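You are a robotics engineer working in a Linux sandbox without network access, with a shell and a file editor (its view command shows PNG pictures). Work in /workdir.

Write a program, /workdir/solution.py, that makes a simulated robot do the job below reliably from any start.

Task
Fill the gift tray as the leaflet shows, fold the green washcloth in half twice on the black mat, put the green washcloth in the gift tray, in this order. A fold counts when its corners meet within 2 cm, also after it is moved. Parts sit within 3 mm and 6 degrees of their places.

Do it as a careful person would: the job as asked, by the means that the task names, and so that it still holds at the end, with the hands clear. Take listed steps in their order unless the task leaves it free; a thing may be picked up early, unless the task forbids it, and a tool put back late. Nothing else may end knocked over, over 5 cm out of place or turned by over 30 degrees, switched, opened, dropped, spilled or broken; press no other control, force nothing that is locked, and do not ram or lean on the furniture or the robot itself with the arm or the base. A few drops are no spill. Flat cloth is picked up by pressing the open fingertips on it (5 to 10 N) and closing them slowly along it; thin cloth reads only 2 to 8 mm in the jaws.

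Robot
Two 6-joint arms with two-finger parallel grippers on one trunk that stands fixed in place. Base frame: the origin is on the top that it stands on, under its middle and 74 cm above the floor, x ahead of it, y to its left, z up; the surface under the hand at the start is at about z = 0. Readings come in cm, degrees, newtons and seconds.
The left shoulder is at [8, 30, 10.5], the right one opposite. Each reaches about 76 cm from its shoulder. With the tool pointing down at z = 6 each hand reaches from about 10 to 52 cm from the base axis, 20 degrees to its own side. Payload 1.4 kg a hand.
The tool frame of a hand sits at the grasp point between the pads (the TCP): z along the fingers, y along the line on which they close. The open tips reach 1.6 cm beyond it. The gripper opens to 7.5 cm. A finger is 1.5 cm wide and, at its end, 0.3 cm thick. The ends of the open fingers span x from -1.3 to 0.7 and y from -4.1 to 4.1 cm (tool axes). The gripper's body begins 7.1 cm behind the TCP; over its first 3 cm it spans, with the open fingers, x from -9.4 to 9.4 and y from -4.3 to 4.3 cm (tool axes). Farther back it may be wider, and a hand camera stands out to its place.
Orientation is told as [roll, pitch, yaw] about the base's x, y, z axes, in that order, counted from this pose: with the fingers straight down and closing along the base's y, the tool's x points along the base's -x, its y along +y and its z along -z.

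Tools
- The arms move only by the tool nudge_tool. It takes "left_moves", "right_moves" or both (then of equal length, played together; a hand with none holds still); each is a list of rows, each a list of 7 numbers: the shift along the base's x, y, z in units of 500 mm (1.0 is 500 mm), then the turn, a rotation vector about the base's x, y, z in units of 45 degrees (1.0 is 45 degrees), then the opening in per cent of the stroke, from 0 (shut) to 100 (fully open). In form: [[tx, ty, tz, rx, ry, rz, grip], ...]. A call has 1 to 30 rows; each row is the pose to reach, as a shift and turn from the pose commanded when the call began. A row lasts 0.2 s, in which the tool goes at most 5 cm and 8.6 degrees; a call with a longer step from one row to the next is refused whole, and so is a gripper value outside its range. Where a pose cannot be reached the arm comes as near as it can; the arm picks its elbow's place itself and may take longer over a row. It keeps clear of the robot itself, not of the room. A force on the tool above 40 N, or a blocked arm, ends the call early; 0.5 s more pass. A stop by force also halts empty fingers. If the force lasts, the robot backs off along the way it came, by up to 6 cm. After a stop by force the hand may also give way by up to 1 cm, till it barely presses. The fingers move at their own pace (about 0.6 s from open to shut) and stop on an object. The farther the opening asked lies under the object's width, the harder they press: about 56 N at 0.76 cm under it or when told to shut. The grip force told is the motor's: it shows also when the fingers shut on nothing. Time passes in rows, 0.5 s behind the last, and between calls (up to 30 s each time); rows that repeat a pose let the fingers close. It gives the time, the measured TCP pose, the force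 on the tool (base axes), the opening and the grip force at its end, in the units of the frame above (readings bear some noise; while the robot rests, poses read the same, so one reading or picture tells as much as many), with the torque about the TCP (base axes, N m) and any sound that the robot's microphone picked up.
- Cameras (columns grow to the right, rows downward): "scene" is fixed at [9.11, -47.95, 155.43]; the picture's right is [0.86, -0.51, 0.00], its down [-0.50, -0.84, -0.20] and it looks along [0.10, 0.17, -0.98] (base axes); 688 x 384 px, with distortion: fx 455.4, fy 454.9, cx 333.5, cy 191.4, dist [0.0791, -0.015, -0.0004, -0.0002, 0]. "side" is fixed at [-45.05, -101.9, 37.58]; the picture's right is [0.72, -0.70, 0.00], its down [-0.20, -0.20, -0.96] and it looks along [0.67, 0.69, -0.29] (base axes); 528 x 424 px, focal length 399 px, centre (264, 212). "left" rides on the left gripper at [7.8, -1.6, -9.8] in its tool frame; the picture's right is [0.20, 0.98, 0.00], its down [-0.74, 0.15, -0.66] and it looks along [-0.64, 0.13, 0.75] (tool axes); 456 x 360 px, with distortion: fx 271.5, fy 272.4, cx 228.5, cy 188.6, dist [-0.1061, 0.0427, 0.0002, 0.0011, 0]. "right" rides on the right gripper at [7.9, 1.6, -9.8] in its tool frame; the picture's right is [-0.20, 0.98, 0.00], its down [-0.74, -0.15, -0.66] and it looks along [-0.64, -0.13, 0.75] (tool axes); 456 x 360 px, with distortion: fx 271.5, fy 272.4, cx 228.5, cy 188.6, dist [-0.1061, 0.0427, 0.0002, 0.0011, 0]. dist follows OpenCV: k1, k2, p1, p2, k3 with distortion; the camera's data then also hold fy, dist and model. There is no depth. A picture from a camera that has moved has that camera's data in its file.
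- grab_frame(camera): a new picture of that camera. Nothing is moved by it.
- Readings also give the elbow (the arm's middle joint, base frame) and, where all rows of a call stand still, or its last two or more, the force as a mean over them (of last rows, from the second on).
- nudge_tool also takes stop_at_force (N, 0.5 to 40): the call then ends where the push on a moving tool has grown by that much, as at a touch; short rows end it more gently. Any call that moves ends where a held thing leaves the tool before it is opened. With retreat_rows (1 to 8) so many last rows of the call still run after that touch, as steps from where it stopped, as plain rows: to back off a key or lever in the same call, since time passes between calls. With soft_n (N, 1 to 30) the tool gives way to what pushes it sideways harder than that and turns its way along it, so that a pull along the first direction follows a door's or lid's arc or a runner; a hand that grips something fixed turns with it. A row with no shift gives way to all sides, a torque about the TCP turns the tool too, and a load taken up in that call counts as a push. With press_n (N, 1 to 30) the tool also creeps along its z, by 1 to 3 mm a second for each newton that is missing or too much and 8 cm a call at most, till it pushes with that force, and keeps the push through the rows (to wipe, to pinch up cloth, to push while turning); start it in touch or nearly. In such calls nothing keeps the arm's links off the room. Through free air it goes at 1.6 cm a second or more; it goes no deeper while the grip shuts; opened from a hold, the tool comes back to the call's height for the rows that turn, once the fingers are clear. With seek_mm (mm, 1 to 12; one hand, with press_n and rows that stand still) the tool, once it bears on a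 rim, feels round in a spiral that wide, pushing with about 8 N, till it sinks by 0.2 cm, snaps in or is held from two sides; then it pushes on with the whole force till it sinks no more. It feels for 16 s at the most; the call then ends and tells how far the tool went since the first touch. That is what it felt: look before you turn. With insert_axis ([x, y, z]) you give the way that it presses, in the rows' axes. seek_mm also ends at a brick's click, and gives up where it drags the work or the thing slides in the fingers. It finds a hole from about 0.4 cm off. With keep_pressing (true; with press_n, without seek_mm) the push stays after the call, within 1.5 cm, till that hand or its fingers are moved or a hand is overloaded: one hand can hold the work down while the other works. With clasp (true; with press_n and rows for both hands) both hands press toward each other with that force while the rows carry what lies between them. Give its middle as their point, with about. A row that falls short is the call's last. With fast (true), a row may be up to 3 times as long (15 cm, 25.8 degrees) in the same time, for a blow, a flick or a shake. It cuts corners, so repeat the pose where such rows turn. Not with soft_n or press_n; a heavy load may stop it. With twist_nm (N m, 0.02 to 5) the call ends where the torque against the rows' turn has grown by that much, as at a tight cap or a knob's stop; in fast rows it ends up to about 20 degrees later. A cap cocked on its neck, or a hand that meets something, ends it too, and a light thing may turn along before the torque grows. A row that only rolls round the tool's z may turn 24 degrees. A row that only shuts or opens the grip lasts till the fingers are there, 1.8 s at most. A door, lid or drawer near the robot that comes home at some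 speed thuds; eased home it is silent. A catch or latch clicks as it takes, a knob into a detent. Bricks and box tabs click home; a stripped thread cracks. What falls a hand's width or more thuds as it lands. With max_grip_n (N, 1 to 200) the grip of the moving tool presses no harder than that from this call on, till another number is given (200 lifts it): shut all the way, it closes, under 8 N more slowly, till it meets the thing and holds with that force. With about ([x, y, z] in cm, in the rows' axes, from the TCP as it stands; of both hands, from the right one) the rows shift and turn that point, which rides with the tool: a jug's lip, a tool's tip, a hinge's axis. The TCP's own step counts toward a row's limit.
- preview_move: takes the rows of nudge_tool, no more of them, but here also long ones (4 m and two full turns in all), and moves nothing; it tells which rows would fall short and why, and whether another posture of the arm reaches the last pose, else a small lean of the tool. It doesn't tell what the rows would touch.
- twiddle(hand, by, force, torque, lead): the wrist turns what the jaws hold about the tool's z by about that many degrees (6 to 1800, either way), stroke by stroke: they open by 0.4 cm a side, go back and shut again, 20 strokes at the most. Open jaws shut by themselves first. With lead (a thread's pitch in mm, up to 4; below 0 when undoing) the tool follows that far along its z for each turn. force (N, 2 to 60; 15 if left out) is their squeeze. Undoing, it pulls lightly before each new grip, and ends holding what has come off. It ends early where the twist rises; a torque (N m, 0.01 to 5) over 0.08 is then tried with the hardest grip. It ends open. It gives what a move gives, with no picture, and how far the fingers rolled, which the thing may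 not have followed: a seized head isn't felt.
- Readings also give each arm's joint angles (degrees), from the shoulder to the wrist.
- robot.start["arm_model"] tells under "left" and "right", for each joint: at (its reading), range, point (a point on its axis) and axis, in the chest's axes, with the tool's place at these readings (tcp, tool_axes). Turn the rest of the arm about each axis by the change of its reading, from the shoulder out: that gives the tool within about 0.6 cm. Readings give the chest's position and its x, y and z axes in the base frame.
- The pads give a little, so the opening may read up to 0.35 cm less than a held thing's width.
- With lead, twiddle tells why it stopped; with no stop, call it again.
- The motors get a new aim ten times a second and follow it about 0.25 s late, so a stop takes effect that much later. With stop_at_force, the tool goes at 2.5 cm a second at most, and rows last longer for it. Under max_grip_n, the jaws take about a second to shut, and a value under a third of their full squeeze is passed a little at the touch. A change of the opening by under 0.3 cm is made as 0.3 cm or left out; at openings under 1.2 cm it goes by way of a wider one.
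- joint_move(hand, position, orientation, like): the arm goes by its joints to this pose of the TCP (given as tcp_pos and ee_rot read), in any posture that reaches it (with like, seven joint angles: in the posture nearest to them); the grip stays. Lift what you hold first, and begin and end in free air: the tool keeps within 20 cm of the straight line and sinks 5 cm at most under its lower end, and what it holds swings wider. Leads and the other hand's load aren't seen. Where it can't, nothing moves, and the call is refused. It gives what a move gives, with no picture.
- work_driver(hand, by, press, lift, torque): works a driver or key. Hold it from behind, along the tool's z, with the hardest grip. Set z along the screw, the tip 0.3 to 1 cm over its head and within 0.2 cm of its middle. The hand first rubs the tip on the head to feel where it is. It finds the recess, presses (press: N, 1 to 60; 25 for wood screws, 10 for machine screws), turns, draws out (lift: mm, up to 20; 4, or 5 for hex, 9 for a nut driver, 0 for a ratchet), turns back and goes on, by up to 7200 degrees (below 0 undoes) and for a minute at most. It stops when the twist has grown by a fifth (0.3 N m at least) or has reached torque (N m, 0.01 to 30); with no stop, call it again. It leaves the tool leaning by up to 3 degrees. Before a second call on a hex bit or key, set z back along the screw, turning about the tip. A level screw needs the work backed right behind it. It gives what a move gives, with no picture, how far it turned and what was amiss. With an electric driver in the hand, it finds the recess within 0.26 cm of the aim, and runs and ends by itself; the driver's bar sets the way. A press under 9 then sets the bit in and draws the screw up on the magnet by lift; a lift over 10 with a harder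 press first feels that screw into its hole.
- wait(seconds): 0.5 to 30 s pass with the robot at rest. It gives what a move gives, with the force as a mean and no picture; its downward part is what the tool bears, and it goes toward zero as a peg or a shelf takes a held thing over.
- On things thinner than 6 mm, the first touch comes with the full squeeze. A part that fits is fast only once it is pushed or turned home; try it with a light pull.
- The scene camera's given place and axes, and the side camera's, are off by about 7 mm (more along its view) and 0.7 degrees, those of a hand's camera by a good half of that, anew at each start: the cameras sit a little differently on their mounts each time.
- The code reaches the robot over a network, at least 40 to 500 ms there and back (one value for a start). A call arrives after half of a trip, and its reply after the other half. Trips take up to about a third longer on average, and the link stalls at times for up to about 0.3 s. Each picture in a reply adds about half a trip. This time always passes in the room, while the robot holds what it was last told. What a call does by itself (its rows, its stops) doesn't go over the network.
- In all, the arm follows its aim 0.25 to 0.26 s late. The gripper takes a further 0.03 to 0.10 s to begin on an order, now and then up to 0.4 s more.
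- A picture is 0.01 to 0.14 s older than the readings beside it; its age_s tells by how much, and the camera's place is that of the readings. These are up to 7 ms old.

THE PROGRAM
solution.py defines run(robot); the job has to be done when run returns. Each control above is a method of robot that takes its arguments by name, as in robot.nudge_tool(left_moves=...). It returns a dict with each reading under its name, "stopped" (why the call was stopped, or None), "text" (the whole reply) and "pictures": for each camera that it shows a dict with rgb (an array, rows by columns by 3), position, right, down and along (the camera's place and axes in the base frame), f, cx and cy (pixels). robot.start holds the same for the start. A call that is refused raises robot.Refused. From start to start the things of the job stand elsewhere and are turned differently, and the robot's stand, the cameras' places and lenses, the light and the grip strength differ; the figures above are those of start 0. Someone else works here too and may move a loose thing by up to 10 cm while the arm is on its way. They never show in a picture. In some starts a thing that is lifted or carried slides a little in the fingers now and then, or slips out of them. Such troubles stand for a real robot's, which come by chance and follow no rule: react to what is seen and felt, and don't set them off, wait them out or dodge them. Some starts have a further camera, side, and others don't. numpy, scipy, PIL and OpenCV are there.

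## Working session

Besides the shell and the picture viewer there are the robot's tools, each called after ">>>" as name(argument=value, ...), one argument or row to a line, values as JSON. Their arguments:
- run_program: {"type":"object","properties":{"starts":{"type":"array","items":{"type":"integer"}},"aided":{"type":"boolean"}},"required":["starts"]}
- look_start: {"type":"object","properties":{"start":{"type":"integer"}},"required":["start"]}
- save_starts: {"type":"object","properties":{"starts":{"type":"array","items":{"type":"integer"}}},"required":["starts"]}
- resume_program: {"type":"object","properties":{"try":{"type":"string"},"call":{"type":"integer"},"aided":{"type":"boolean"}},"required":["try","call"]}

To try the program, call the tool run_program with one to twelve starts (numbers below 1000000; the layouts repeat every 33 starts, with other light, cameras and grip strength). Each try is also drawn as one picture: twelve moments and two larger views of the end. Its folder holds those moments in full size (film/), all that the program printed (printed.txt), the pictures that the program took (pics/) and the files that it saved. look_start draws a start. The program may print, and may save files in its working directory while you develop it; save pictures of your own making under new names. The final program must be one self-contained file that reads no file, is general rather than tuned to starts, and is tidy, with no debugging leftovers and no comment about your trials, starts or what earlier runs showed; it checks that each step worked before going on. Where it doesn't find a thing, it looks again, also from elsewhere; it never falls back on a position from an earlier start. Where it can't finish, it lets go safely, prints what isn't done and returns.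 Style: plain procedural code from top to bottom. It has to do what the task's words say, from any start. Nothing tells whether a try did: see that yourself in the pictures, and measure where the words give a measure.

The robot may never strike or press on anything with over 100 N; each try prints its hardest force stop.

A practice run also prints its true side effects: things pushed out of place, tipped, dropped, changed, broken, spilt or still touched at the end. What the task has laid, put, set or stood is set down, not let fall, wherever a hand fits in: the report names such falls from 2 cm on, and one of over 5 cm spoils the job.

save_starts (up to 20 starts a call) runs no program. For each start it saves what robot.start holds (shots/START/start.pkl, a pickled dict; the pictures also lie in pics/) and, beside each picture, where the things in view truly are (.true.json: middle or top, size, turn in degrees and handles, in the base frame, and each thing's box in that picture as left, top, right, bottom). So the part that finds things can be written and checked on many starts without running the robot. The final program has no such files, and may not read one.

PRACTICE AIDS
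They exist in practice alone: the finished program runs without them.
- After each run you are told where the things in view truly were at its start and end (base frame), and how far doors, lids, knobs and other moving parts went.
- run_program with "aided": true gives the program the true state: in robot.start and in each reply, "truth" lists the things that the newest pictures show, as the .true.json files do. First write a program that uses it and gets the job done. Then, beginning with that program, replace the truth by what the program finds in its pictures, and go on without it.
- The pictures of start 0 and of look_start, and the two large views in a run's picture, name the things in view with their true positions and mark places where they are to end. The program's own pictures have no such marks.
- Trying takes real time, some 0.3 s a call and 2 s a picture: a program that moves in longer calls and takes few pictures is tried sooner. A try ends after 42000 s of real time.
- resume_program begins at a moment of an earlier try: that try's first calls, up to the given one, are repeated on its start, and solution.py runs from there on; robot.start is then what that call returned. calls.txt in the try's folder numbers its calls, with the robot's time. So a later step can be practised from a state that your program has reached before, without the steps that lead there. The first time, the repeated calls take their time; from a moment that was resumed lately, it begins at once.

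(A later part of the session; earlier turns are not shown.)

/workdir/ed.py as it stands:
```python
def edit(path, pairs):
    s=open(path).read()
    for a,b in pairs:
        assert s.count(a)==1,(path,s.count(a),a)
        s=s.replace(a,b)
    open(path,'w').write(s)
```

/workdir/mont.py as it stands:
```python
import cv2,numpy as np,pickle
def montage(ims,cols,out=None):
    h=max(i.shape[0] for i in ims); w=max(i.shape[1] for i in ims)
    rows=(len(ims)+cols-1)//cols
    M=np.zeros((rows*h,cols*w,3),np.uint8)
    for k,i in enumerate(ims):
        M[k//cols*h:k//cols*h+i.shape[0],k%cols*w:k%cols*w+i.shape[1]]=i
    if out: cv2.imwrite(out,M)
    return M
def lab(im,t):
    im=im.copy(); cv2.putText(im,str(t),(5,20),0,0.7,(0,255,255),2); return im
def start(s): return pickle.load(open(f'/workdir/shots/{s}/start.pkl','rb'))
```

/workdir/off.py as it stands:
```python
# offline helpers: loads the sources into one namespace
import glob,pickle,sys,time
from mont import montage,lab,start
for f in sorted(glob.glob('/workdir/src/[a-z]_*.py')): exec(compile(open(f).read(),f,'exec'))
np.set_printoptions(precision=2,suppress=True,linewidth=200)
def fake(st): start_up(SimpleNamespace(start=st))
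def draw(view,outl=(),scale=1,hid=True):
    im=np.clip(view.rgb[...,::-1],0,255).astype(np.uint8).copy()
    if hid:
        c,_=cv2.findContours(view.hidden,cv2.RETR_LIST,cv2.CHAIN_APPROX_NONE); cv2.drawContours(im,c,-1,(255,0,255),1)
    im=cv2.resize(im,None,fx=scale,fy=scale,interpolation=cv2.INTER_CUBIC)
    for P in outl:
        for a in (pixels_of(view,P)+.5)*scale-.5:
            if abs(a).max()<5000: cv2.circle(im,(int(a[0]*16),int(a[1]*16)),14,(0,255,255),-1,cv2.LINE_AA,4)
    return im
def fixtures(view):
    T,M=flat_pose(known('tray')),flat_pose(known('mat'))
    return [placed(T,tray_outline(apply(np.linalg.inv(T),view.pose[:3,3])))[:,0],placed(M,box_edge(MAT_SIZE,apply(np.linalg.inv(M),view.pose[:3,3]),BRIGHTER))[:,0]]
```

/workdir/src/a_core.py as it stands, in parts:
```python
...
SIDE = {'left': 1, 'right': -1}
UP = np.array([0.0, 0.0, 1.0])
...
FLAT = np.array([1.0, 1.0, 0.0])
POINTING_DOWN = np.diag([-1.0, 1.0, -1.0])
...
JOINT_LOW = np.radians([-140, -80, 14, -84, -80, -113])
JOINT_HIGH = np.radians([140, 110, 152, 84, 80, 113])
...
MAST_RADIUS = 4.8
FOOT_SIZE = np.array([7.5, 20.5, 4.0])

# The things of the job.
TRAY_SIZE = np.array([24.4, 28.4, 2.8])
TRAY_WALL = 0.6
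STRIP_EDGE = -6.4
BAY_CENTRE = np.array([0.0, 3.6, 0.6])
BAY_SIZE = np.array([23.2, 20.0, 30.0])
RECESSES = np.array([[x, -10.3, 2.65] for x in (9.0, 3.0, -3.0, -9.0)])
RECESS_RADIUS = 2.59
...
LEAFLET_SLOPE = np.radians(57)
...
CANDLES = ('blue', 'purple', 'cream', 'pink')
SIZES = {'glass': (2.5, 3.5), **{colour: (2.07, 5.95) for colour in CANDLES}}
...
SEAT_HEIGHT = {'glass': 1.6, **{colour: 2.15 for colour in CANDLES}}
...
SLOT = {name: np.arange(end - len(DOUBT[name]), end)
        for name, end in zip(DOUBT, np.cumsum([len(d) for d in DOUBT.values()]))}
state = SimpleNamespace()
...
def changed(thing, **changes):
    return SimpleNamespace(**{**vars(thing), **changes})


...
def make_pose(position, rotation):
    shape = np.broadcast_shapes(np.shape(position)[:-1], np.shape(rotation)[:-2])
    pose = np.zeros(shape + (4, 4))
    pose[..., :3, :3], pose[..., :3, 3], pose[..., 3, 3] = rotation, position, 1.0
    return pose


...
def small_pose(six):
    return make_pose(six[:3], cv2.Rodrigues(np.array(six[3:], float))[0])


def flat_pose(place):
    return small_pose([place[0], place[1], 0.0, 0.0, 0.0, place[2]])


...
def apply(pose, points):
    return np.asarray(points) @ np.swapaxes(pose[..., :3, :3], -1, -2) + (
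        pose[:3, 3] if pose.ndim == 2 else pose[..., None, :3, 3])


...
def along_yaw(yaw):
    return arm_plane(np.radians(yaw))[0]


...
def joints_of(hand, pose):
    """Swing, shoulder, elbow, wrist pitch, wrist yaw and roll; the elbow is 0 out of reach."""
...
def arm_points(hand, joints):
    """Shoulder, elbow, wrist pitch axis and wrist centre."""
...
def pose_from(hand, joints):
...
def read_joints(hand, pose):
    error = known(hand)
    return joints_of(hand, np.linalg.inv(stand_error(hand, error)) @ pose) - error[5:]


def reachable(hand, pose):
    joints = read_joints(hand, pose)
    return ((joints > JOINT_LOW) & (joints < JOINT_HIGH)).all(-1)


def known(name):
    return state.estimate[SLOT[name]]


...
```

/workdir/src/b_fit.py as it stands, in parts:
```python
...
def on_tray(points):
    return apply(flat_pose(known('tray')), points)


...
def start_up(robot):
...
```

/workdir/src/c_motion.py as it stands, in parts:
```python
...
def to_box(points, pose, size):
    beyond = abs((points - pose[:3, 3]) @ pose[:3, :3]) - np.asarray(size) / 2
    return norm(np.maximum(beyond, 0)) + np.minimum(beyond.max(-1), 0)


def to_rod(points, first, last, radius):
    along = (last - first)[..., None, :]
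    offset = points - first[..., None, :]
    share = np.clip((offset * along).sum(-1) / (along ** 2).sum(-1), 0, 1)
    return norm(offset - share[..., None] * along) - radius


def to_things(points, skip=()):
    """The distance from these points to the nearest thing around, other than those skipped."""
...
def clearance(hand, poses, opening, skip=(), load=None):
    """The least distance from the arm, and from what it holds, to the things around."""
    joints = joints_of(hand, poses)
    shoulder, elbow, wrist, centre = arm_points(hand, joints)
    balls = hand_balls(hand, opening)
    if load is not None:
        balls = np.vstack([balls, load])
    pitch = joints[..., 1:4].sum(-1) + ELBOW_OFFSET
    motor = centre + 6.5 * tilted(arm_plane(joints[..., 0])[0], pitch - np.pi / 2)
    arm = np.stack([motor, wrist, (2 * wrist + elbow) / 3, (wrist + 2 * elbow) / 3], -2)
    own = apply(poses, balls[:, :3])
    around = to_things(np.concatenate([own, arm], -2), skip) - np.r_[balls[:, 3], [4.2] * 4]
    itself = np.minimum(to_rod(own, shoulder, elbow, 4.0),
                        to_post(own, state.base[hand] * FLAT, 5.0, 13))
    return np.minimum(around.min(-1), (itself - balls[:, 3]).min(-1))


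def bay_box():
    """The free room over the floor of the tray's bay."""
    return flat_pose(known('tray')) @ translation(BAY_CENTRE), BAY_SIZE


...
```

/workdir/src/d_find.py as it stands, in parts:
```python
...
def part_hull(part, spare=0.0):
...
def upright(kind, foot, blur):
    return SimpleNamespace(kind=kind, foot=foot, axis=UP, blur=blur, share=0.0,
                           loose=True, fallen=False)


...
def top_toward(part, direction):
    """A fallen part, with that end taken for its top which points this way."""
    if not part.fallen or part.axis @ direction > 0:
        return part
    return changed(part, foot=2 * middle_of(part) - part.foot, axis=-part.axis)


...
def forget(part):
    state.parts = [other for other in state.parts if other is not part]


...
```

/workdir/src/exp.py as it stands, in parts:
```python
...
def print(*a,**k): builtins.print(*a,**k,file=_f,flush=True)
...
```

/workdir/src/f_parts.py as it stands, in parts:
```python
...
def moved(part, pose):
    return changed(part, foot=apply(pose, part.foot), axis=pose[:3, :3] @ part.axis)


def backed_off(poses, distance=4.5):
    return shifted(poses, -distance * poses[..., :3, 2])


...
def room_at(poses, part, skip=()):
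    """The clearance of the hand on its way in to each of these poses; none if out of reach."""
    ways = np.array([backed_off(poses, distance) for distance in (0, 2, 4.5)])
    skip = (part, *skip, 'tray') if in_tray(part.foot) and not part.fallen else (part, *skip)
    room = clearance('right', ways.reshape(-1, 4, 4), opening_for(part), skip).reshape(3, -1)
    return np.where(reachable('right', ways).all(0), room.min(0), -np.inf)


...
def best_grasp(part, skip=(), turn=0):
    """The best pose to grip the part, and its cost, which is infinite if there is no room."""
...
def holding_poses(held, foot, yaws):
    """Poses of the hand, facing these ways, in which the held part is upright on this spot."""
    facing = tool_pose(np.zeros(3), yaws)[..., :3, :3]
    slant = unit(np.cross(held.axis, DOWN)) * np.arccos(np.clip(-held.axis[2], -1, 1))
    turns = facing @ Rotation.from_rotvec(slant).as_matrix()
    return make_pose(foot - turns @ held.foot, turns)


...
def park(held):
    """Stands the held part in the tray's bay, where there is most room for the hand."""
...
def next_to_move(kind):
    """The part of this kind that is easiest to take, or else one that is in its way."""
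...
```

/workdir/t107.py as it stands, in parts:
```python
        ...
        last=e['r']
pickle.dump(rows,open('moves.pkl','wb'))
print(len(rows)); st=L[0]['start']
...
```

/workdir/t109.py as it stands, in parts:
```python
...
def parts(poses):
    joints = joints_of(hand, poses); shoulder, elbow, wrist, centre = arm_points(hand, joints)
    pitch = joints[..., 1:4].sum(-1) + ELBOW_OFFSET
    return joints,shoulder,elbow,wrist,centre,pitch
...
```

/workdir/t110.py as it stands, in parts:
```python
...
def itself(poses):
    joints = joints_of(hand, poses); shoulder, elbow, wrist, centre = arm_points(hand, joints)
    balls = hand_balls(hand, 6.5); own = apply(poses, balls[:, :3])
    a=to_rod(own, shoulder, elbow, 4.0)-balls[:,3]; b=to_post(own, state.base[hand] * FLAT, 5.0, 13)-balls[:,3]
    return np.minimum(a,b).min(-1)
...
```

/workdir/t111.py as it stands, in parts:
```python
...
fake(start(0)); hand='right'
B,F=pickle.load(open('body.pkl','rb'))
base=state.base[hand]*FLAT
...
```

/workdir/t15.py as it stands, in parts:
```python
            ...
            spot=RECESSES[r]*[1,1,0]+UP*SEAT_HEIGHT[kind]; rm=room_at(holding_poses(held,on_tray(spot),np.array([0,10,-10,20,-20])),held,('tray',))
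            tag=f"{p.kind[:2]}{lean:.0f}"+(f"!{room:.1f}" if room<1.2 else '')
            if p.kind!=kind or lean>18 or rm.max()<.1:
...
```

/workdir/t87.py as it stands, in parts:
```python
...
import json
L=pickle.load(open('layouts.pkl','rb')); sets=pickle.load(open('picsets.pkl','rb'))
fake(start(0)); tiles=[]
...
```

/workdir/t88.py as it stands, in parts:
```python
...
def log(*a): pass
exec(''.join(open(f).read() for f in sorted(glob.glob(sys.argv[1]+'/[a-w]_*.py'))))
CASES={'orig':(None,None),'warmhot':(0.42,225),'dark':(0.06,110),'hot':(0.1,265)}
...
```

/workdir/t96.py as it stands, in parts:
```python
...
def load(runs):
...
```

```bash
cd /workdir && cat ed.py && cat > e1.py <<'E'
from ed import edit
edit('src/a_core.py', [
('''FOOT_SIZE = np.array([7.5, 20.5, 4.0])
''','''FOOT_SIZE = np.array([7.5, 20.5, 4.0])

# The robot keeps these balls of the right hand (x, y, z, radius) clear of two rods:
# its upper arm, and one that lies along its foot.
GUARDED = np.array([[8.1, 1.8, -11.9, 0.7], [-4.4, 0.0, -6.3, 5.2], [-0.4, 5.0, -6.1, 0.7],
                    [-0.4, -5.0, -6.1, 0.7], [0.1, 4.0, -0.3, 0.0], [0.1, -4.0, -0.3, 0.0]])
ARM_GUARD, FOOT_GUARD = 6.1, 5.4
FOOT_ROD = np.array([[0.0, -7.1, 4.4], [0.0, 7.1, 4.4]])
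'''),
('''def reachable(hand, pose):
    joints = read_joints(hand, pose)
    return ((joints > JOINT_LOW) & (joints < JOINT_HIGH)).all(-1)
''','''def reachable(hand, pose):
    """Whether the joints get to this pose, and the robot lets the hand come so near to itself."""
    joints = read_joints(hand, pose)
    centres = apply(pose_from(hand, joints), GUARDED[:, :3] * [1, -SIDE[hand], 1])
    room = np.minimum(to_rod(centres, *arm_points(hand, joints)[:2], ARM_GUARD),
                      to_rod(centres, *(state.base[hand] * FLAT + FOOT_ROD), FOOT_GUARD))
    return ((joints > JOINT_LOW) & (joints < JOINT_HIGH)).all(-1) & (room > GUARDED[:, 3]).all(-1)
''')])
E
python3 e1.py; cat > t112.py <<'E'
from off import *
import collections
fake(start(0))
B,F=pickle.load(open('body.pkl','rb'))
def room_of(hand,pose):
    joints = joints_of(hand, pose)
    centres = apply(pose, GUARDED[:, :3] * [1, -SIDE[hand], 1])
    return (np.minimum(to_rod(centres, *arm_points(hand, joints)[:2], ARM_GUARD), to_rod(centres, *(state.base[hand] * FLAT + FOOT_ROD), FOOT_GUARD))-GUARDED[:,3]).min(-1)
print('boundary',np.percentile(room_of('right',B),[0,2,10,50,90,98,100]))
M=pickle.load(open('moves.pkl','rb')); C=collections.defaultdict(list)
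for m in M:
    if int(m['run'][:3]) not in (19,22,36,45,47,29): continue
    o=make_pose(m['p0'],Rotation.from_euler('xyz',m['r0'],degrees=True).as_matrix()@POINTING_DOWN)
    r=m['rows']; P=make_pose(o[:3,3]+r[:,:3]*50,Rotation.from_rotvec(r[:,3:6]*45,degrees=True).as_matrix()@o[:3,:3])
    d=room_of(m['h'],P)
    if d.min()<0: C[(m['h'],'<'.join(m['who'].split('<')[:3]))].append((round(float(d.min()),1),round(float(d[-1]),1),m['run'][1:].replace('_start','/')))
for k,v in C.items(): print(k,len(v),sorted(v)[:5])
E
python3 t112.py
```

```text
def edit(path, pairs):
    s=open(path).read()
    for a,b in pairs:
        assert s.count(a)==1,(path,s.count(a),a)
        s=s.replace(a,b)
    open(path,'w').write(s)
boundary [-1.88 -1.2  -0.82 -0.36  0.07  0.34  0.73]
('right', 'shows_at<set_down<park') 2 [(-0.3, 5.6, '47/445'), (-0.0, 4.2, '19/72')]
('right', 'close_in<take<seat') 6 [(-0.9, -0.9, '47/445'), (-0.9, -0.9, '47/445'), (-0.9, -0.9, '47/445'), (-0.9, -0.9, '47/445'), (-0.5, -0.5, '47/445')]
```

```bash
cd /workdir && cat > e1.py <<'E'
from ed import edit
edit('src/a_core.py', [
('''def reachable(hand, pose):
    """Whether the joints get to this pose, and the robot lets the hand come so near to itself."""
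    joints = read_joints(hand, pose)
    centres = apply(pose_from(hand, joints), GUARDED[:, :3] * [1, -SIDE[hand], 1])
    room = np.minimum(to_rod(centres, *arm_points(hand, joints)[:2], ARM_GUARD),
                      to_rod(centres, *(state.base[hand] * FLAT + FOOT_ROD), FOOT_GUARD))
    return ((joints > JOINT_LOW) & (joints < JOINT_HIGH)).all(-1) & (room > GUARDED[:, 3]).all(-1)
''','''def guard_room(hand, joints):
    """How much nearer to its own arm and foot the robot lets the hand come."""
    centres = apply(pose_from(hand, joints), GUARDED[:, :3] * [1, -SIDE[hand], 1])
    away = np.minimum(to_rod(centres, *arm_points(hand, joints)[:2], ARM_GUARD),
                      to_rod(centres, *(state.base[hand] * FLAT + FOOT_ROD), FOOT_GUARD))
    return (away - GUARDED[:, 3]).min(-1)


def reachable(hand, pose):
    joints = read_joints(hand, pose)
    return ((joints > JOINT_LOW) & (joints < JOINT_HIGH)).all(-1) & (guard_room(hand, joints) > 0)
''')])
edit('src/c_motion.py', [
('''    return np.minimum(around.min(-1), (itself - balls[:, 3]).min(-1))
''','''    return np.min([around.min(-1), (itself - balls[:, 3]).min(-1),
                   guard_room(hand, joints) + 0.6], 0)
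''')])
E
python3 e1.py
cat > t113.py <<'E'
import sys,glob,pickle,time
from mont import start
for f in sorted(glob.glob(sys.argv[1]+'/[a-w]_*.py')): exec(compile(open(f).read(),f,'exec'))
def log(*a): pass
L=pickle.load(open('layouts.pkl','rb'))
def groom(pose):
    G=np.array([[8.1, 1.8, -11.9, 0.7], [-4.4, 0.0, -6.3, 5.2], [-0.4, 5.0, -6.1, 0.7],[-0.4, -5.0, -6.1, 0.7], [0.1, 4.0, -0.3, 0.0], [0.1, -4.0, -0.3, 0.0]])
    j=joints_of('right',pose); c=apply(pose,G[:,:3])
    return (np.minimum(to_rod(c,*arm_points('right',j)[:2],6.1),to_rod(c,*(state.base['right']*FLAT+np.array([[0,-7.1,4.4],[0,7.1,4.4]])),5.4))-G[:,3]).min()
for s in range(33):
    start_up(SimpleNamespace(start=start(s))); dy=30*(s%33 in(13,19,24)); state.estimate[SLOT['tray']]=[28.8,-32+dy,0]; state.estimate[SLOT['mat']]=[29.8,1.5+dy,0]
    state.leaflet=flat_pose([47.6,-25+dy,0])@small_pose([0,0,0,0,-LEAFLET_SLOPE,0])
    state.parts=[upright(k,np.array([x,y,0.]),0) for k,x,y in L[s]]; o=[]
    try:
      for kinds in (['glass']*4,list(CANDLES)):
        for r,kind in enumerate(kinds):
          for _ in range(6):
            p=next_to_move(kind); g,c=best_grasp(p); room=room_at(g[None],p)[0]; forget(p); held=moved(p,np.linalg.inv(g)); lean=np.degrees(np.arccos(-held.axis[2]))
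            spot=RECESSES[r]*FLAT+UP*SEAT_HEIGHT[kind]; rm=room_at(holding_poses(held,on_tray(spot),np.array([0,10,-10,20,-20])),held,('tray',))
            gr=min(groom(g),groom(backed_off(g)))
            tag=f"{p.kind[:2]}{lean:.0f}"+(f"!{room:.1f}" if room<1.2 else '')+(f"g{gr:.1f}" if gr<1.0 else '')
            if p.kind!=kind or lean>19 or rm.max()<.1:
                def set_down(held,spot,rim,yaw):
                    state.parts.append(changed(p,foot=on_tray(spot))); P=holding_poses(held,on_tray(spot),np.array(yaw)); o.append(tag+'P(%.0f,g%.1f)'%(spot[0],min(groom(P),groom(backed_off(P)))))
                park(held); continue
            if len(tag)>4: o.append(tag)
            p.foot=on_tray(spot); p.loose=False; state.parts.append(p); break
    except GiveUp as e: o.append(str(e))
    if o: print(s,*o)
E
(python3 t113.py src_bak_v6 > o1.txt & python3 t113.py src > o2.txt; wait); echo OLD; cat o1.txt; echo NEW; diff o1.txt o2.txt | grep '^[>d]'
```

```text
OLD
0 gl5g0.8 gl25P(0,g1.5) gl29P(0,g1.8)
1 gl29P(0,g1.8)
2 pu21P(0,g3.0)
3 gl33P(0,g0.9)
4 gl25P(0,g1.5) pu5g0.9
5 pi21P(0,g3.0)
6 gl37P(0,g2.6)
7 pu21P(0,g3.0)
8 gl33P(0,g0.9)
9 pu21P(0,g3.0) cr5g0.4
10 pu45P(0,g2.0)
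11 gl5g0.8 gl25P(0,g1.5)
12 gl21P(0,g2.5) pu49!1.2P(0,g1.8)
13 gl13!0.9
14 cr25P(0,g2.3)
16 gl33P(0,g0.9) gl41P(0,g2.2) bl5g-0.8
17 pi21P(0,g3.0)
18 gl29P(0,g1.8)
19 pi5g1.0
20 bl25P(0,g2.3) cr1g-1.4
21 bl29P(0,g1.4)
23 gl21P(0,g2.5)
24 gl21P(0,g13.4) pu21P(0,g13.3)
25 gl33P(0,g0.9) pi25P(0,g2.2)
26 bl21P(0,g3.0)
28 gl13!0.9 pu21P(0,g3.0)
29 gl53!1.0P(0,g1.6) pu33P(0,g1.7)
31 gl25P(0,g1.5) pu21P(0,g3.0)
32 gl29!0.9P(0,g1.8)
NEW
> 0 gl25P(0,g1.5) gl29P(0,g1.8)
> 3 gl33P(0,g3.1)
> 4 gl25P(0,g1.5)
> 8 gl33P(0,g3.1)
> 9 pu21P(0,g3.0)
> 11 gl25P(0,g1.5)
> 16 gl33P(0,g3.1) gl41P(0,g2.2) bl1g0.7
> 20 bl25P(0,g2.3)
> 21 bl29P(0,g2.7)
> 25 gl33P(0,g3.1) pi25P(0,g2.2)
```

```bash
cd /workdir && cat > t114.py <<'E'
from off import *
L=pickle.load(open('layouts.pkl','rb'))
def log(*a): pass
fake(start(0)); state.estimate[SLOT['tray']]=[28.8,-32,0]; state.estimate[SLOT['mat']]=[29.8,1.5,0]
state.leaflet=flat_pose([47.6,-25,0])@small_pose([0,0,0,0,-LEAFLET_SLOPE,0])
seated=[changed(upright('glass',on_tray(r*FLAT+1.6*UP),0),loose=False) for r in RECESSES]
r,h=SIZES['blue']
print('rows y, cols x from -6 step 3: number of 6 axes with no grasp (- = no place)')
for y in np.arange(-26,-66,-2.5):
    line=''
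    for x in np.arange(-6,66,3):
        n=bad=0
        for a in range(0,180,30):
            ax=along_yaw(np.array(float(a))); mid=np.array([x,y,r]); 
            if to_box(mid*FLAT,*bay_box())<0: mid=mid+0.6*UP
            p=top_toward(changed(upright('blue',mid-ax*h/2,0.3),axis=ax,fallen=True),state.base['right']-mid)
            state.parts=list(seated)
            hull=part_hull(p); hull=np.vstack([hull,(hull[:12]+hull[12:])/2])
            if to_things(hull).min()<-0.1: continue
            state.parts.append(p); n+=1; bad+=best_grasp(p)[1]==np.inf
        line+=' -' if not n else ' .' if not bad else ' X' if bad==n else '%2d'%bad
    print('%5.1f'%y,line,flush=True)
E
time python3 t114.py
```

```text
rows y, cols x from -6 step 3: number of 6 axes with no grasp (- = no place)
-26.0  5 X X - - - X X . . . . . . . . . . - - - - - -
-28.5  X X X - - - X X 2 . . . . . . . . . - - - - - -
-31.0  X X X - - - X X 2 . . . . . . . . . - - - - - -
-33.5  5 X X - - - X X 1 . . . . . . . . . - - - - - -
-36.0  3 X X - - - X X . . . . . . . . . . - - - - - -
-38.5  . X X - - - X - - - - - - - - - - . - - - - - -
-41.0  . . 1 - - - 2 - - - - - - - - - - . - - X X X X
-43.5  . . . 3 1 3 . - - - - - - - - - - . . - 3 5 X X
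-46.0  . . . . . . . - - - - - - - - - - . . - 1 3 X X
-48.5  . . . . . . . . . . . . . . . . . . . . . 3 X 4
-51.0  . . . . . . . . . . . . . . . . . . . . . 2 2 2
-53.5  . . . . . . . . . . . . . . . . . . . . . . . 4
-56.0  . . . . . . . . . . . . . . . . . . . . . . . 2
-58.5  . . . . . . . . . . . . . . . . . . . . . . 2 2
-61.0  . . . . . . . . . . . . . . . . . . . . . . 2 .
-63.5  . . . . . . . . . . . . . . . . . . . . . . . 1
real	0m51.049s
user	0m48.466s
sys	0m2.554s
```

```bash
cd /workdir; ls src; wc -l src/*.py; cat build.sh; diff -r src src_bak_v6
```

```text
a_core.py
b_fit.py
c_motion.py
d_find.py
dev.py
dev0.py
e_survey.py
exp.py
f_parts.py
g_cloth.py
old
w_run.py
x1.py
x10.py
x11.py
x12.py
x13.py
x14.py
x15.py
x2.py
x3.py
x4.py
x5.py
x6.py
x7.py
x8.py
x9.py
xlib.py
   293 src/a_core.py
   352 src/b_fit.py
   224 src/c_motion.py
   333 src/d_find.py
    46 src/dev.py
    62 src/dev0.py
   130 src/e_survey.py
    36 src/exp.py
   350 src/f_parts.py
   434 src/g_cloth.py
    33 src/w_run.py
    30 src/x1.py
    59 src/x10.py
     9 src/x11.py
    16 src/x12.py
    17 src/x13.py
    39 src/x14.py
    18 src/x15.py
    49 src/x2.py
    73 src/x3.py
    71 src/x4.py
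    80 src/x5.py
    12 src/x6.py
    25 src/x7.py
    24 src/x8.py
     0 src/x9.py
    23 src/xlib.py
  2838 total
#!/bin/bash
# build.sh            -> final program;  build.sh dev [exp.py] -> with logging wrapper
cd /workdir
if [ -z "$1" ]; then cat src/[a-w]_*.py | grep -v '^ *log(' | grep -v 'view.fit = fit' > solution.py
else (cat src/[a-w]_*.py; echo; echo "MAIN = globals().get('run')"; cat src/dev.py; [ -n "$2" ] && cat src/xlib.py src/$2) > solution.py; fi
python3 -m py_compile solution.py && echo built $(wc -l < solution.py) lines
diff -r src/a_core.py src_bak_v6/a_core.py
33,39d32
< # The robot keeps these balls of the right hand (x, y, z, radius) clear of two rods:
< # its upper arm, and one that lies along its foot.
< GUARDED = np.array([[8.1, 1.8, -11.9, 0.7], [-4.4, 0.0, -6.3, 5.2], [-0.4, 5.0, -6.1, 0.7],
<                     [-0.4, -5.0, -6.1, 0.7], [0.1, 4.0, -0.3, 0.0], [0.1, -4.0, -0.3, 0.0]])
< ARM_GUARD, FOOT_GUARD = 6.1, 5.4
< FOOT_ROD = np.array([[0.0, -7.1, 4.4], [0.0, 7.1, 4.4]])
< 
263,270d255
< def guard_room(hand, joints):
<     """How much nearer to its own arm and foot the robot lets the hand come."""
<     centres = apply(pose_from(hand, joints), GUARDED[:, :3] * [1, -SIDE[hand], 1])
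<     away = np.minimum(to_rod(centres, *arm_points(hand, joints)[:2], ARM_GUARD),
<                       to_rod(centres, *(state.base[hand] * FLAT + FOOT_ROD), FOOT_GUARD))
<     return (away - GUARDED[:, 3]).min(-1)
< 
< 
273c258
<     return ((joints > JOINT_LOW) & (joints < JOINT_HIGH)).all(-1) & (guard_room(hand, joints) > 0)
---
>     return ((joints > JOINT_LOW) & (joints < JOINT_HIGH)).all(-1)
diff -r src/c_motion.py src_bak_v6/c_motion.py
61,62c61
<     return np.min([around.min(-1), (itself - balls[:, 3]).min(-1),
<                    guard_room(hand, joints) + 0.6], 0)
---
>     return np.minimum(around.min(-1), (itself - balls[:, 3]).min(-1))
Only in src: x15.py
```

```bash
cd /workdir; cat src/f_parts.py
```

```text
# ---------------------------------------------------------------- glasses and candles

def moved(part, pose):
    return changed(part, foot=apply(pose, part.foot), axis=pose[:3, :3] @ part.axis)


def backed_off(poses, distance=4.5):
    return shifted(poses, -distance * poses[..., :3, 2])


def opening_for(part):
    radius, height = SIZES[part.kind]
    return max(2 * radius, height * part.fallen) + 1.5


def room_at(poses, part, skip=()):
    """The clearance of the hand on its way in to each of these poses; none if out of reach."""
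    ways = np.array([backed_off(poses, distance) for distance in (0, 2, 4.5)])
    skip = (part, *skip, 'tray') if in_tray(part.foot) and not part.fallen else (part, *skip)
    room = clearance('right', ways.reshape(-1, 4, 4), opening_for(part), skip).reshape(3, -1)
    return np.where(reachable('right', ways).all(0), room.min(0), -np.inf)


def cross_grasp(part, yaws=0.0, leans=RIGHTING_LEANS[0]):
    """Grips across a fallen part's top end; the usual one lets the hand stand it up."""
    point = part.foot + (GRIP_HEIGHT[part.kind] - 0.6) * part.axis + 0.3 * UP
    return tool_pose(point, yaw_of(-part.axis) + yaws, leans)


def grasps_of(part, turn):
    """Poses in which to grip the part, and how awkward each is."""
    yaws = np.array([0, 180]) if part.fallen else np.arange(-100, 101, 5)
    yaws, leans = map(np.ravel, np.meshgrid(yaws, np.arange(-11, 50 if part.fallen else 54, 4)))
    costs = ((leans - 5) / 12) ** 2
    if not part.fallen:
        point = part.foot + UP * GRIP_HEIGHT[part.kind]
        poses = tool_pose(point, heading('right', point) + yaws, leans)
        return poses, costs + ((yaws - turn) / 50) ** 2
    by_ends = tool_pose(middle_of(part), yaw_of(part.axis) + 90 + yaws, leans)
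    poses = [[cross_grasp(part)], cross_grasp(part, yaws, leans), backed_off(by_ends, TIP + 0.5)]
    return np.concatenate(poses), np.r_[0, costs + 8, costs + 8]


def best_grasp(part, skip=(), turn=0):
    """The best pose to grip the part, and its cost, which is infinite if there is no room."""
    poses, costs = grasps_of(part, turn)
    room = room_at(poses, part, skip)
    costs = costs + 5 * np.maximum(1.6 - room, 0) + TIGHT * (room < 0.5) * (1.5 - room.clip(-1))
    costs[room < -0.6] = np.inf
    return poses[costs.argmin()], costs.min()


def by_its_ends(held):
    return abs(held.axis[1]) > 0.7


def holds(held):
    radius, height = SIZES[held.kind]
    return abs(finger_gap('right') - (height if by_its_ends(held) else 2 * radius)) < 0.7


def close_in(part, turn):
    """Brings the open hand up to a standing part; returns the part, the grasp and its goal."""
    for _ in range(4):
        grasp, cost = best_grasp(part, turn=turn)
        if cost == np.inf:
            break
        planned, least_room = part.foot, min(room_at(grasp[None], part)[0] - 0.3, 0.2)
        travel({'right': backed_off(grasp)}, opening_for(part))
        view = look('right')
        register(view)
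        seen = fit_part(view, part, resting_ways(0.5 + part.blur))
        notice(view)
        if part.fallen:
            break
        if seen is None:
            forget(part)
            break
        part = seen
        remember(part)
        grasp = shifted(grasp, part.foot - planned)
        log('close_in', part.kind, planned, part.foot - planned, '%.2f' % part.share)
        if norm(part.foot - planned) < 1.8 and room_at(grasp[None], part)[0] > least_room:
            return part, grasp, aim(view, grasp)
    return None


def close_in_on_fallen(part, turn):
    """As close_in, for a fallen part, which is measured with a slanting look at one of its ends."""
    turns, leans = map(np.ravel, np.meshgrid(np.arange(-180, 180, 15), [8, 14, 20]))
    yaws = yaw_of(part.axis) + turns
    poses = tool_pose(middle_of(part) + 13 * UP - 12.5 * along_yaw(yaws), yaws, leans)
    poses = eased('right', poses @ translation(-state.mount['right'][:3, 3]))
    sight = np.linspace((poses @ state.mount['right'])[:, :3, 3], middle_of(part), 15)
    costs = (abs(np.sin(np.radians(turns - turn / 3))) + abs(leans - 14) / 30
             + 10 * ~reachable('right', poses)
             + norm(turn_between(poses, tool_pose(UP, yaws, leans))) / 10
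             + 2 * np.maximum(1.5 - clearance('right', poses, OPEN), 0)
             + np.maximum(3 - to_things(sight, [part]).min(0), 0))
    view = look_from('right', poses[costs.argmin()])
    notice(view)
    if not part.fallen:
        return None
    seen = fit_part(view, part, resting_ways(0.5 + part.blur, True))
    log('inspected', seen and (middle_of(seen) - middle_of(part), seen.axis, seen.share))
    forget(part)
    if seen is None:
        return None
    told = with_true_top(view, seen)
    part = changed(told or seen, top_known=told is not None)
    remember(part)
    grasp, cost = best_grasp(part)
    if cost == np.inf:
        return None
    travel({'right': backed_off(grasp)}, opening_for(part))
    return part, grasp, grasp


def take(part, turn):
    """Grips the part; returns it in the tool's frame, or None if that came to nothing."""
    found = close_in_on_fallen(part, turn) if part.fallen else close_in(part, turn)
    if found is None:
        return None
    part, grasp, goal = found
    follow({'right': [backed_off(goal, 3.6), backed_off(goal, 3.6), goal]}, step=1.2)
    settle({'right': goal}, 0.25)
    grip(['right'], [0.0] * 3, max_grip_n=30)
    forget(part)
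    held = moved(part, np.linalg.inv(grasp @ np.linalg.inv(goal) @ hand_pose('right')))
    held.axis = unit(held.axis * ([0, 1, 0] if by_its_ends(held) else [1, 0, 1]))
    held.foot[1] -= middle_of(held)[1]
    if not holds(held):
        let_go_of(part)
        return None
    return held if held.fallen else see_held(held)[1]


def let_go_of(part):
    grip(['right'], [opening_for(part)] * 2)
    follow({'right': eased('right', [backed_off(hand_pose('right'))])}, step=1.5)


def holding_poses(held, foot, yaws):
    """Poses of the hand, facing these ways, in which the held part is upright on this spot."""
    facing = tool_pose(np.zeros(3), yaws)[..., :3, :3]
    slant = unit(np.cross(held.axis, DOWN)) * np.arccos(np.clip(-held.axis[2], -1, 1))
    turns = facing @ Rotation.from_rotvec(slant).as_matrix()
    return make_pose(foot - turns @ held.foot, turns)


def load_of(held):
    return np.column_stack([part_hull(held), np.zeros(24)])


def see_held(held):
    """Measures the held part and the tray in one picture; returns the view and the part anew."""
    view = look('right')
    tool = tool_in(view)
    for shift, turn in ((0.2, 0.02), (0.6, 0.1)):
        ways = np.diag([shift, 0.03, shift, 0.01, turn, 0])[:5] @ np.kron(np.eye(2), tool[:3, :3].T)
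        seen = fit_part(view, moved(held, tool), ways)
        log('  held', seen and (moved(seen, np.linalg.inv(tool)).foot, moved(seen, np.linalg.inv(tool)).axis * 57.3, round(float(seen.share), 2)))
        if seen is not None:
            held = moved(seen, np.linalg.inv(tool))
            break
    view = without(view, [moved(held, tool)])
    register(view)
    return view, held


def bring(held, spot, height, yaw):
    """Brings the held part upright over this spot of the tray; returns it and its height there."""
    above = holding_poses(held, on_tray(spot) + UP * (height + 1.5), yaw)
    travel({'right': above}, load=load_of(held))
    for count in range(5):
        if not holds(held):
            return None
        view, held = see_held(held)
        over, part = on_tray(spot) + UP * height, moved(held, tool_in(view))
        miss = part.foot - over
        log('bring', held.kind, 'miss', miss, 'axis', part.axis[:2] * 57.3, 'reg %.2f %d' % (view.fit.share, view.fit.count))
        if count == 4 or count and norm(miss[:2]) < 0.12 and norm(part.axis[:2]) < 0.04:
            return held, height + miss[2]
        follow({'right': [aim(view, holding_poses(held, over, yaw))]}, step=1.0)


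def lower(depth, **options):
    """Lowers the held part till it bears on something; returns how much of the depth is left."""
    before = hand_pose('right')[2, 3]
    press_down(['right'], 5, int(6 + 3.2 * depth), **options)
    return depth - (before - hand_pose('right')[2, 3])


def shows_at(part, spot, sunk):
    """Looks whether the part stands upright on this spot of the tray."""
    for turn in (None, 0, 30):
        if turn is not None:
            travel({'right': eased('right', [vantage(part.foot, turn)])[0]}, OPEN)
        view = look('right')
        register(view)
        part.foot = on_tray(spot)
        seen = fit_part(view, part, resting_ways(0.2), sunk)
        log('placed', part.kind, seen and (seen.foot - part.foot, seen.axis[:2] * 57.3, round(float(seen.share), 2)))
        if seen is not None and (abs(seen.foot - part.foot) < [1.2, 1.2, 0.7]).all():
            return True
    return False


def set_down(held, spot, sunk, yaw):
    """Stands the held part on this spot of the tray, so far below a rim; returns it if it is there.

    A glass hardly shows against the wood, so it also counts if it was felt to sink home.
    """
    for attempt in range(4):
        brought = bring(held, spot, sunk + 0.5, yaw)
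        if brought is None:
            break
        held, depth = brought
        left = lower(depth)
        log('lowered', held.kind, 'depth %.2f left %.2f' % (depth, left))
        if left > 0.6 and attempt:
            left = lower(left, seek_mm=4)
            log('sought', 'left %.2f' % left)
        doubt_tray(0.15)
        if left < 0.6 or not sunk:
            break
    else:
        park(held)
        return None
    felt_home, part = holds(held) and held.kind == 'glass', upright(held.kind, on_tray(spot), 0.0)
    if holds(held) and ((FINGER_ENDS - held.foot) @ held.axis).min() < sunk + 0.3:
        follow({'right': [shifted(hand_pose('right'), 0.4 * UP)]})
        log('eased off')
    over_spot = norm((hand_pose('right')[:3, 3] - part.foot)[:2]) < 4
    let_go_of(held)
    if over_spot:
        remember(part)
        if shows_at(part, spot, sunk) or felt_home:
            return part
        forget(part)
    return None


def park(held):
    """Stands the held part in the tray's bay, where there is most room for the hand."""
    options, turns = [], np.arange(-40, 41, 10)
    for spot in BAY_CENTRE + grid_of([-6, 0, 6], [-3, 4]).reshape(-1, 3):
        yaws = heading('right', on_tray(spot)) + turns
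        spare = min([2] + [norm(part.foot - on_tray(spot)) - 5.5 for part in state.parts])
        room = np.minimum(room_at(holding_poses(held, on_tray(spot), yaws), held, ('tray',)), spare)
        costs = norm(spot - BAY_CENTRE) / 20 + abs(turns) / 200 - room
        options.append((costs.min(), spot, yaws[costs.argmin()]))
    _, spot, yaw = min(options, key=lambda option: option[0])
    set_down(held, spot, 0.0, yaw)


def lay_aside(held):
    """Sets a part that had fallen over down on a free spot of the table.

    It is stood up if the grip allows that; else it is laid so that the next grip does.
    """
    here, options = hand_pose('right'), []
    stands = held.top_known and held.axis[0] > 0.6 and held.axis[2] < -0.6
    yaws = np.arange(-100, 101, 20)
    lean = RIGHTING_LEANS[1] if stands else np.degrees(np.arcsin(-here[2, 0]))
    for spot in on_tray(nearby(np.array([0, -30, 0]), 25, 11)):
        if beside_tray(spot, -19, -39) and spot[0] > TABLE_BACK + 8:
            poses = tool_pose(np.zeros(3), heading('right', spot) + yaws, lean)
            hull = apply(poses, part_hull(held))
            poses = shifted(poses, spot - hull.mean(1) * FLAT - hull.min(1) * UP)
            room = clearance('right', poses, 0, load=load_of(held)) - 1
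            room = np.minimum(room, room_at(poses, held))
            if not stands:
                next_grasps = np.array([cross_grasp(moved(held, pose)) for pose in poses])
                room = np.minimum(room, room_at(next_grasps, held))
            costs = norm(spot - here[:3, 3]) / 30 + abs(yaws) / 200 - np.minimum(room, 3.5)
            options.append((costs.min(), poses[costs.argmin()]))
    goal = min(options, key=lambda option: option[0])[1]
    log('lay_aside', held.kind, 'ends' if by_its_ends(held) else 'across', stands, goal[:3, 3], min(option[0] for option in options))
    follow({'right': eased('right', [shifted(here, 6 * UP)])}, step=2)
    travel({'right': shifted(goal, 4 * UP)}, load=load_of(held))
    if holds(held):
        follow({'right': [shifted(goal, 1.5 * UP)]}, step=1.2)
        settle({'right': shifted(goal, 1.5 * UP)}, 0.4)
        lower(2.0)
        log('laid aside')
        part = moved(held, hand_pose('right'))
        remember(upright(held.kind, part.foot * FLAT, SURE) if stands else changed(part, blur=SURE))
    let_go_of(held)


def next_to_move(kind):
    """The part of this kind that is easiest to take, or else one that is in its way."""
    parts = loose_parts(kind)
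    costs = [best_grasp(part)[1] for part in parts]
    if min(costs) >= TIGHT:
        others = [part for part in state.parts if part.loose and part.blur < SURE]
        for count in range(1, 4):
            for group in combinations(others, count):
                near = [part for part in parts
                        if all(0 < apart(part, other) < 18 for other in group)]
                if any(best_grasp(part, group)[1] < TIGHT for part in near):
                    blocker = min(group, key=lambda part: best_grasp(part)[1])
                    if best_grasp(blocker)[1] < TIGHT:
                        return blocker
    if min(costs) == np.inf:
        raise GiveUp(f'there is no room to take the {kind}')
    parked = np.array([in_tray(part.foot) for part in parts])
    return parts[np.argmin(costs - TIGHT / 2 * parked)]


def seat(kind, recess):
    """Puts a part of this kind into the recess, or into the glass that stands there."""
    spot = RECESSES[recess] * FLAT + UP * SEAT_HEIGHT[kind]
    rim = TRAY_SIZE[2] if kind == 'glass' else SEAT_HEIGHT['glass'] + SIZES['glass'][1]
    wanted = [kind] * (len(RECESSES) - recess if kind == 'glass' else 1)
    near, turns = None, [0, 0, 40, -40, 80, -80]
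    for _ in range(16):
        search(wanted, near)
        if not loose_parts(kind):
            break
        part = next_to_move(kind)
        near, held = part.foot * FLAT, take(part, turns[0])
        log('took', part.kind, held is not None)
        if held is None:
            turns = turns[1:] + turns[:1]
            continue
        yaws = tray_yaw() + np.array([0, 10, -10, 20, -20])
        room = room_at(holding_poses(held, on_tray(spot), yaws), held, ('tray',))
        if held.fallen:
            lay_aside(held)
        elif held.kind != kind or held.axis[2] > -np.cos(np.radians(19)) or room.max() < 0.1:
            park(held)
        else:
            seated = set_down(held, spot, rim - spot[2], yaws[np.minimum(room, 0.4).argmax()])
            if seated is not None:
                seated.loose, state.seated[recess] = False, seated
                return
        near = hand_pose('right')[:3, 3] * FLAT
    raise GiveUp(f'the {kind} is not in its place')


def fill_tray():
    order = study_tray()
    search(['glass'] * len(RECESSES) + order)
    for kinds in (['glass'] * len(RECESSES), order):
        for recess, kind in enumerate(kinds):
            seat(kind, recess)
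```

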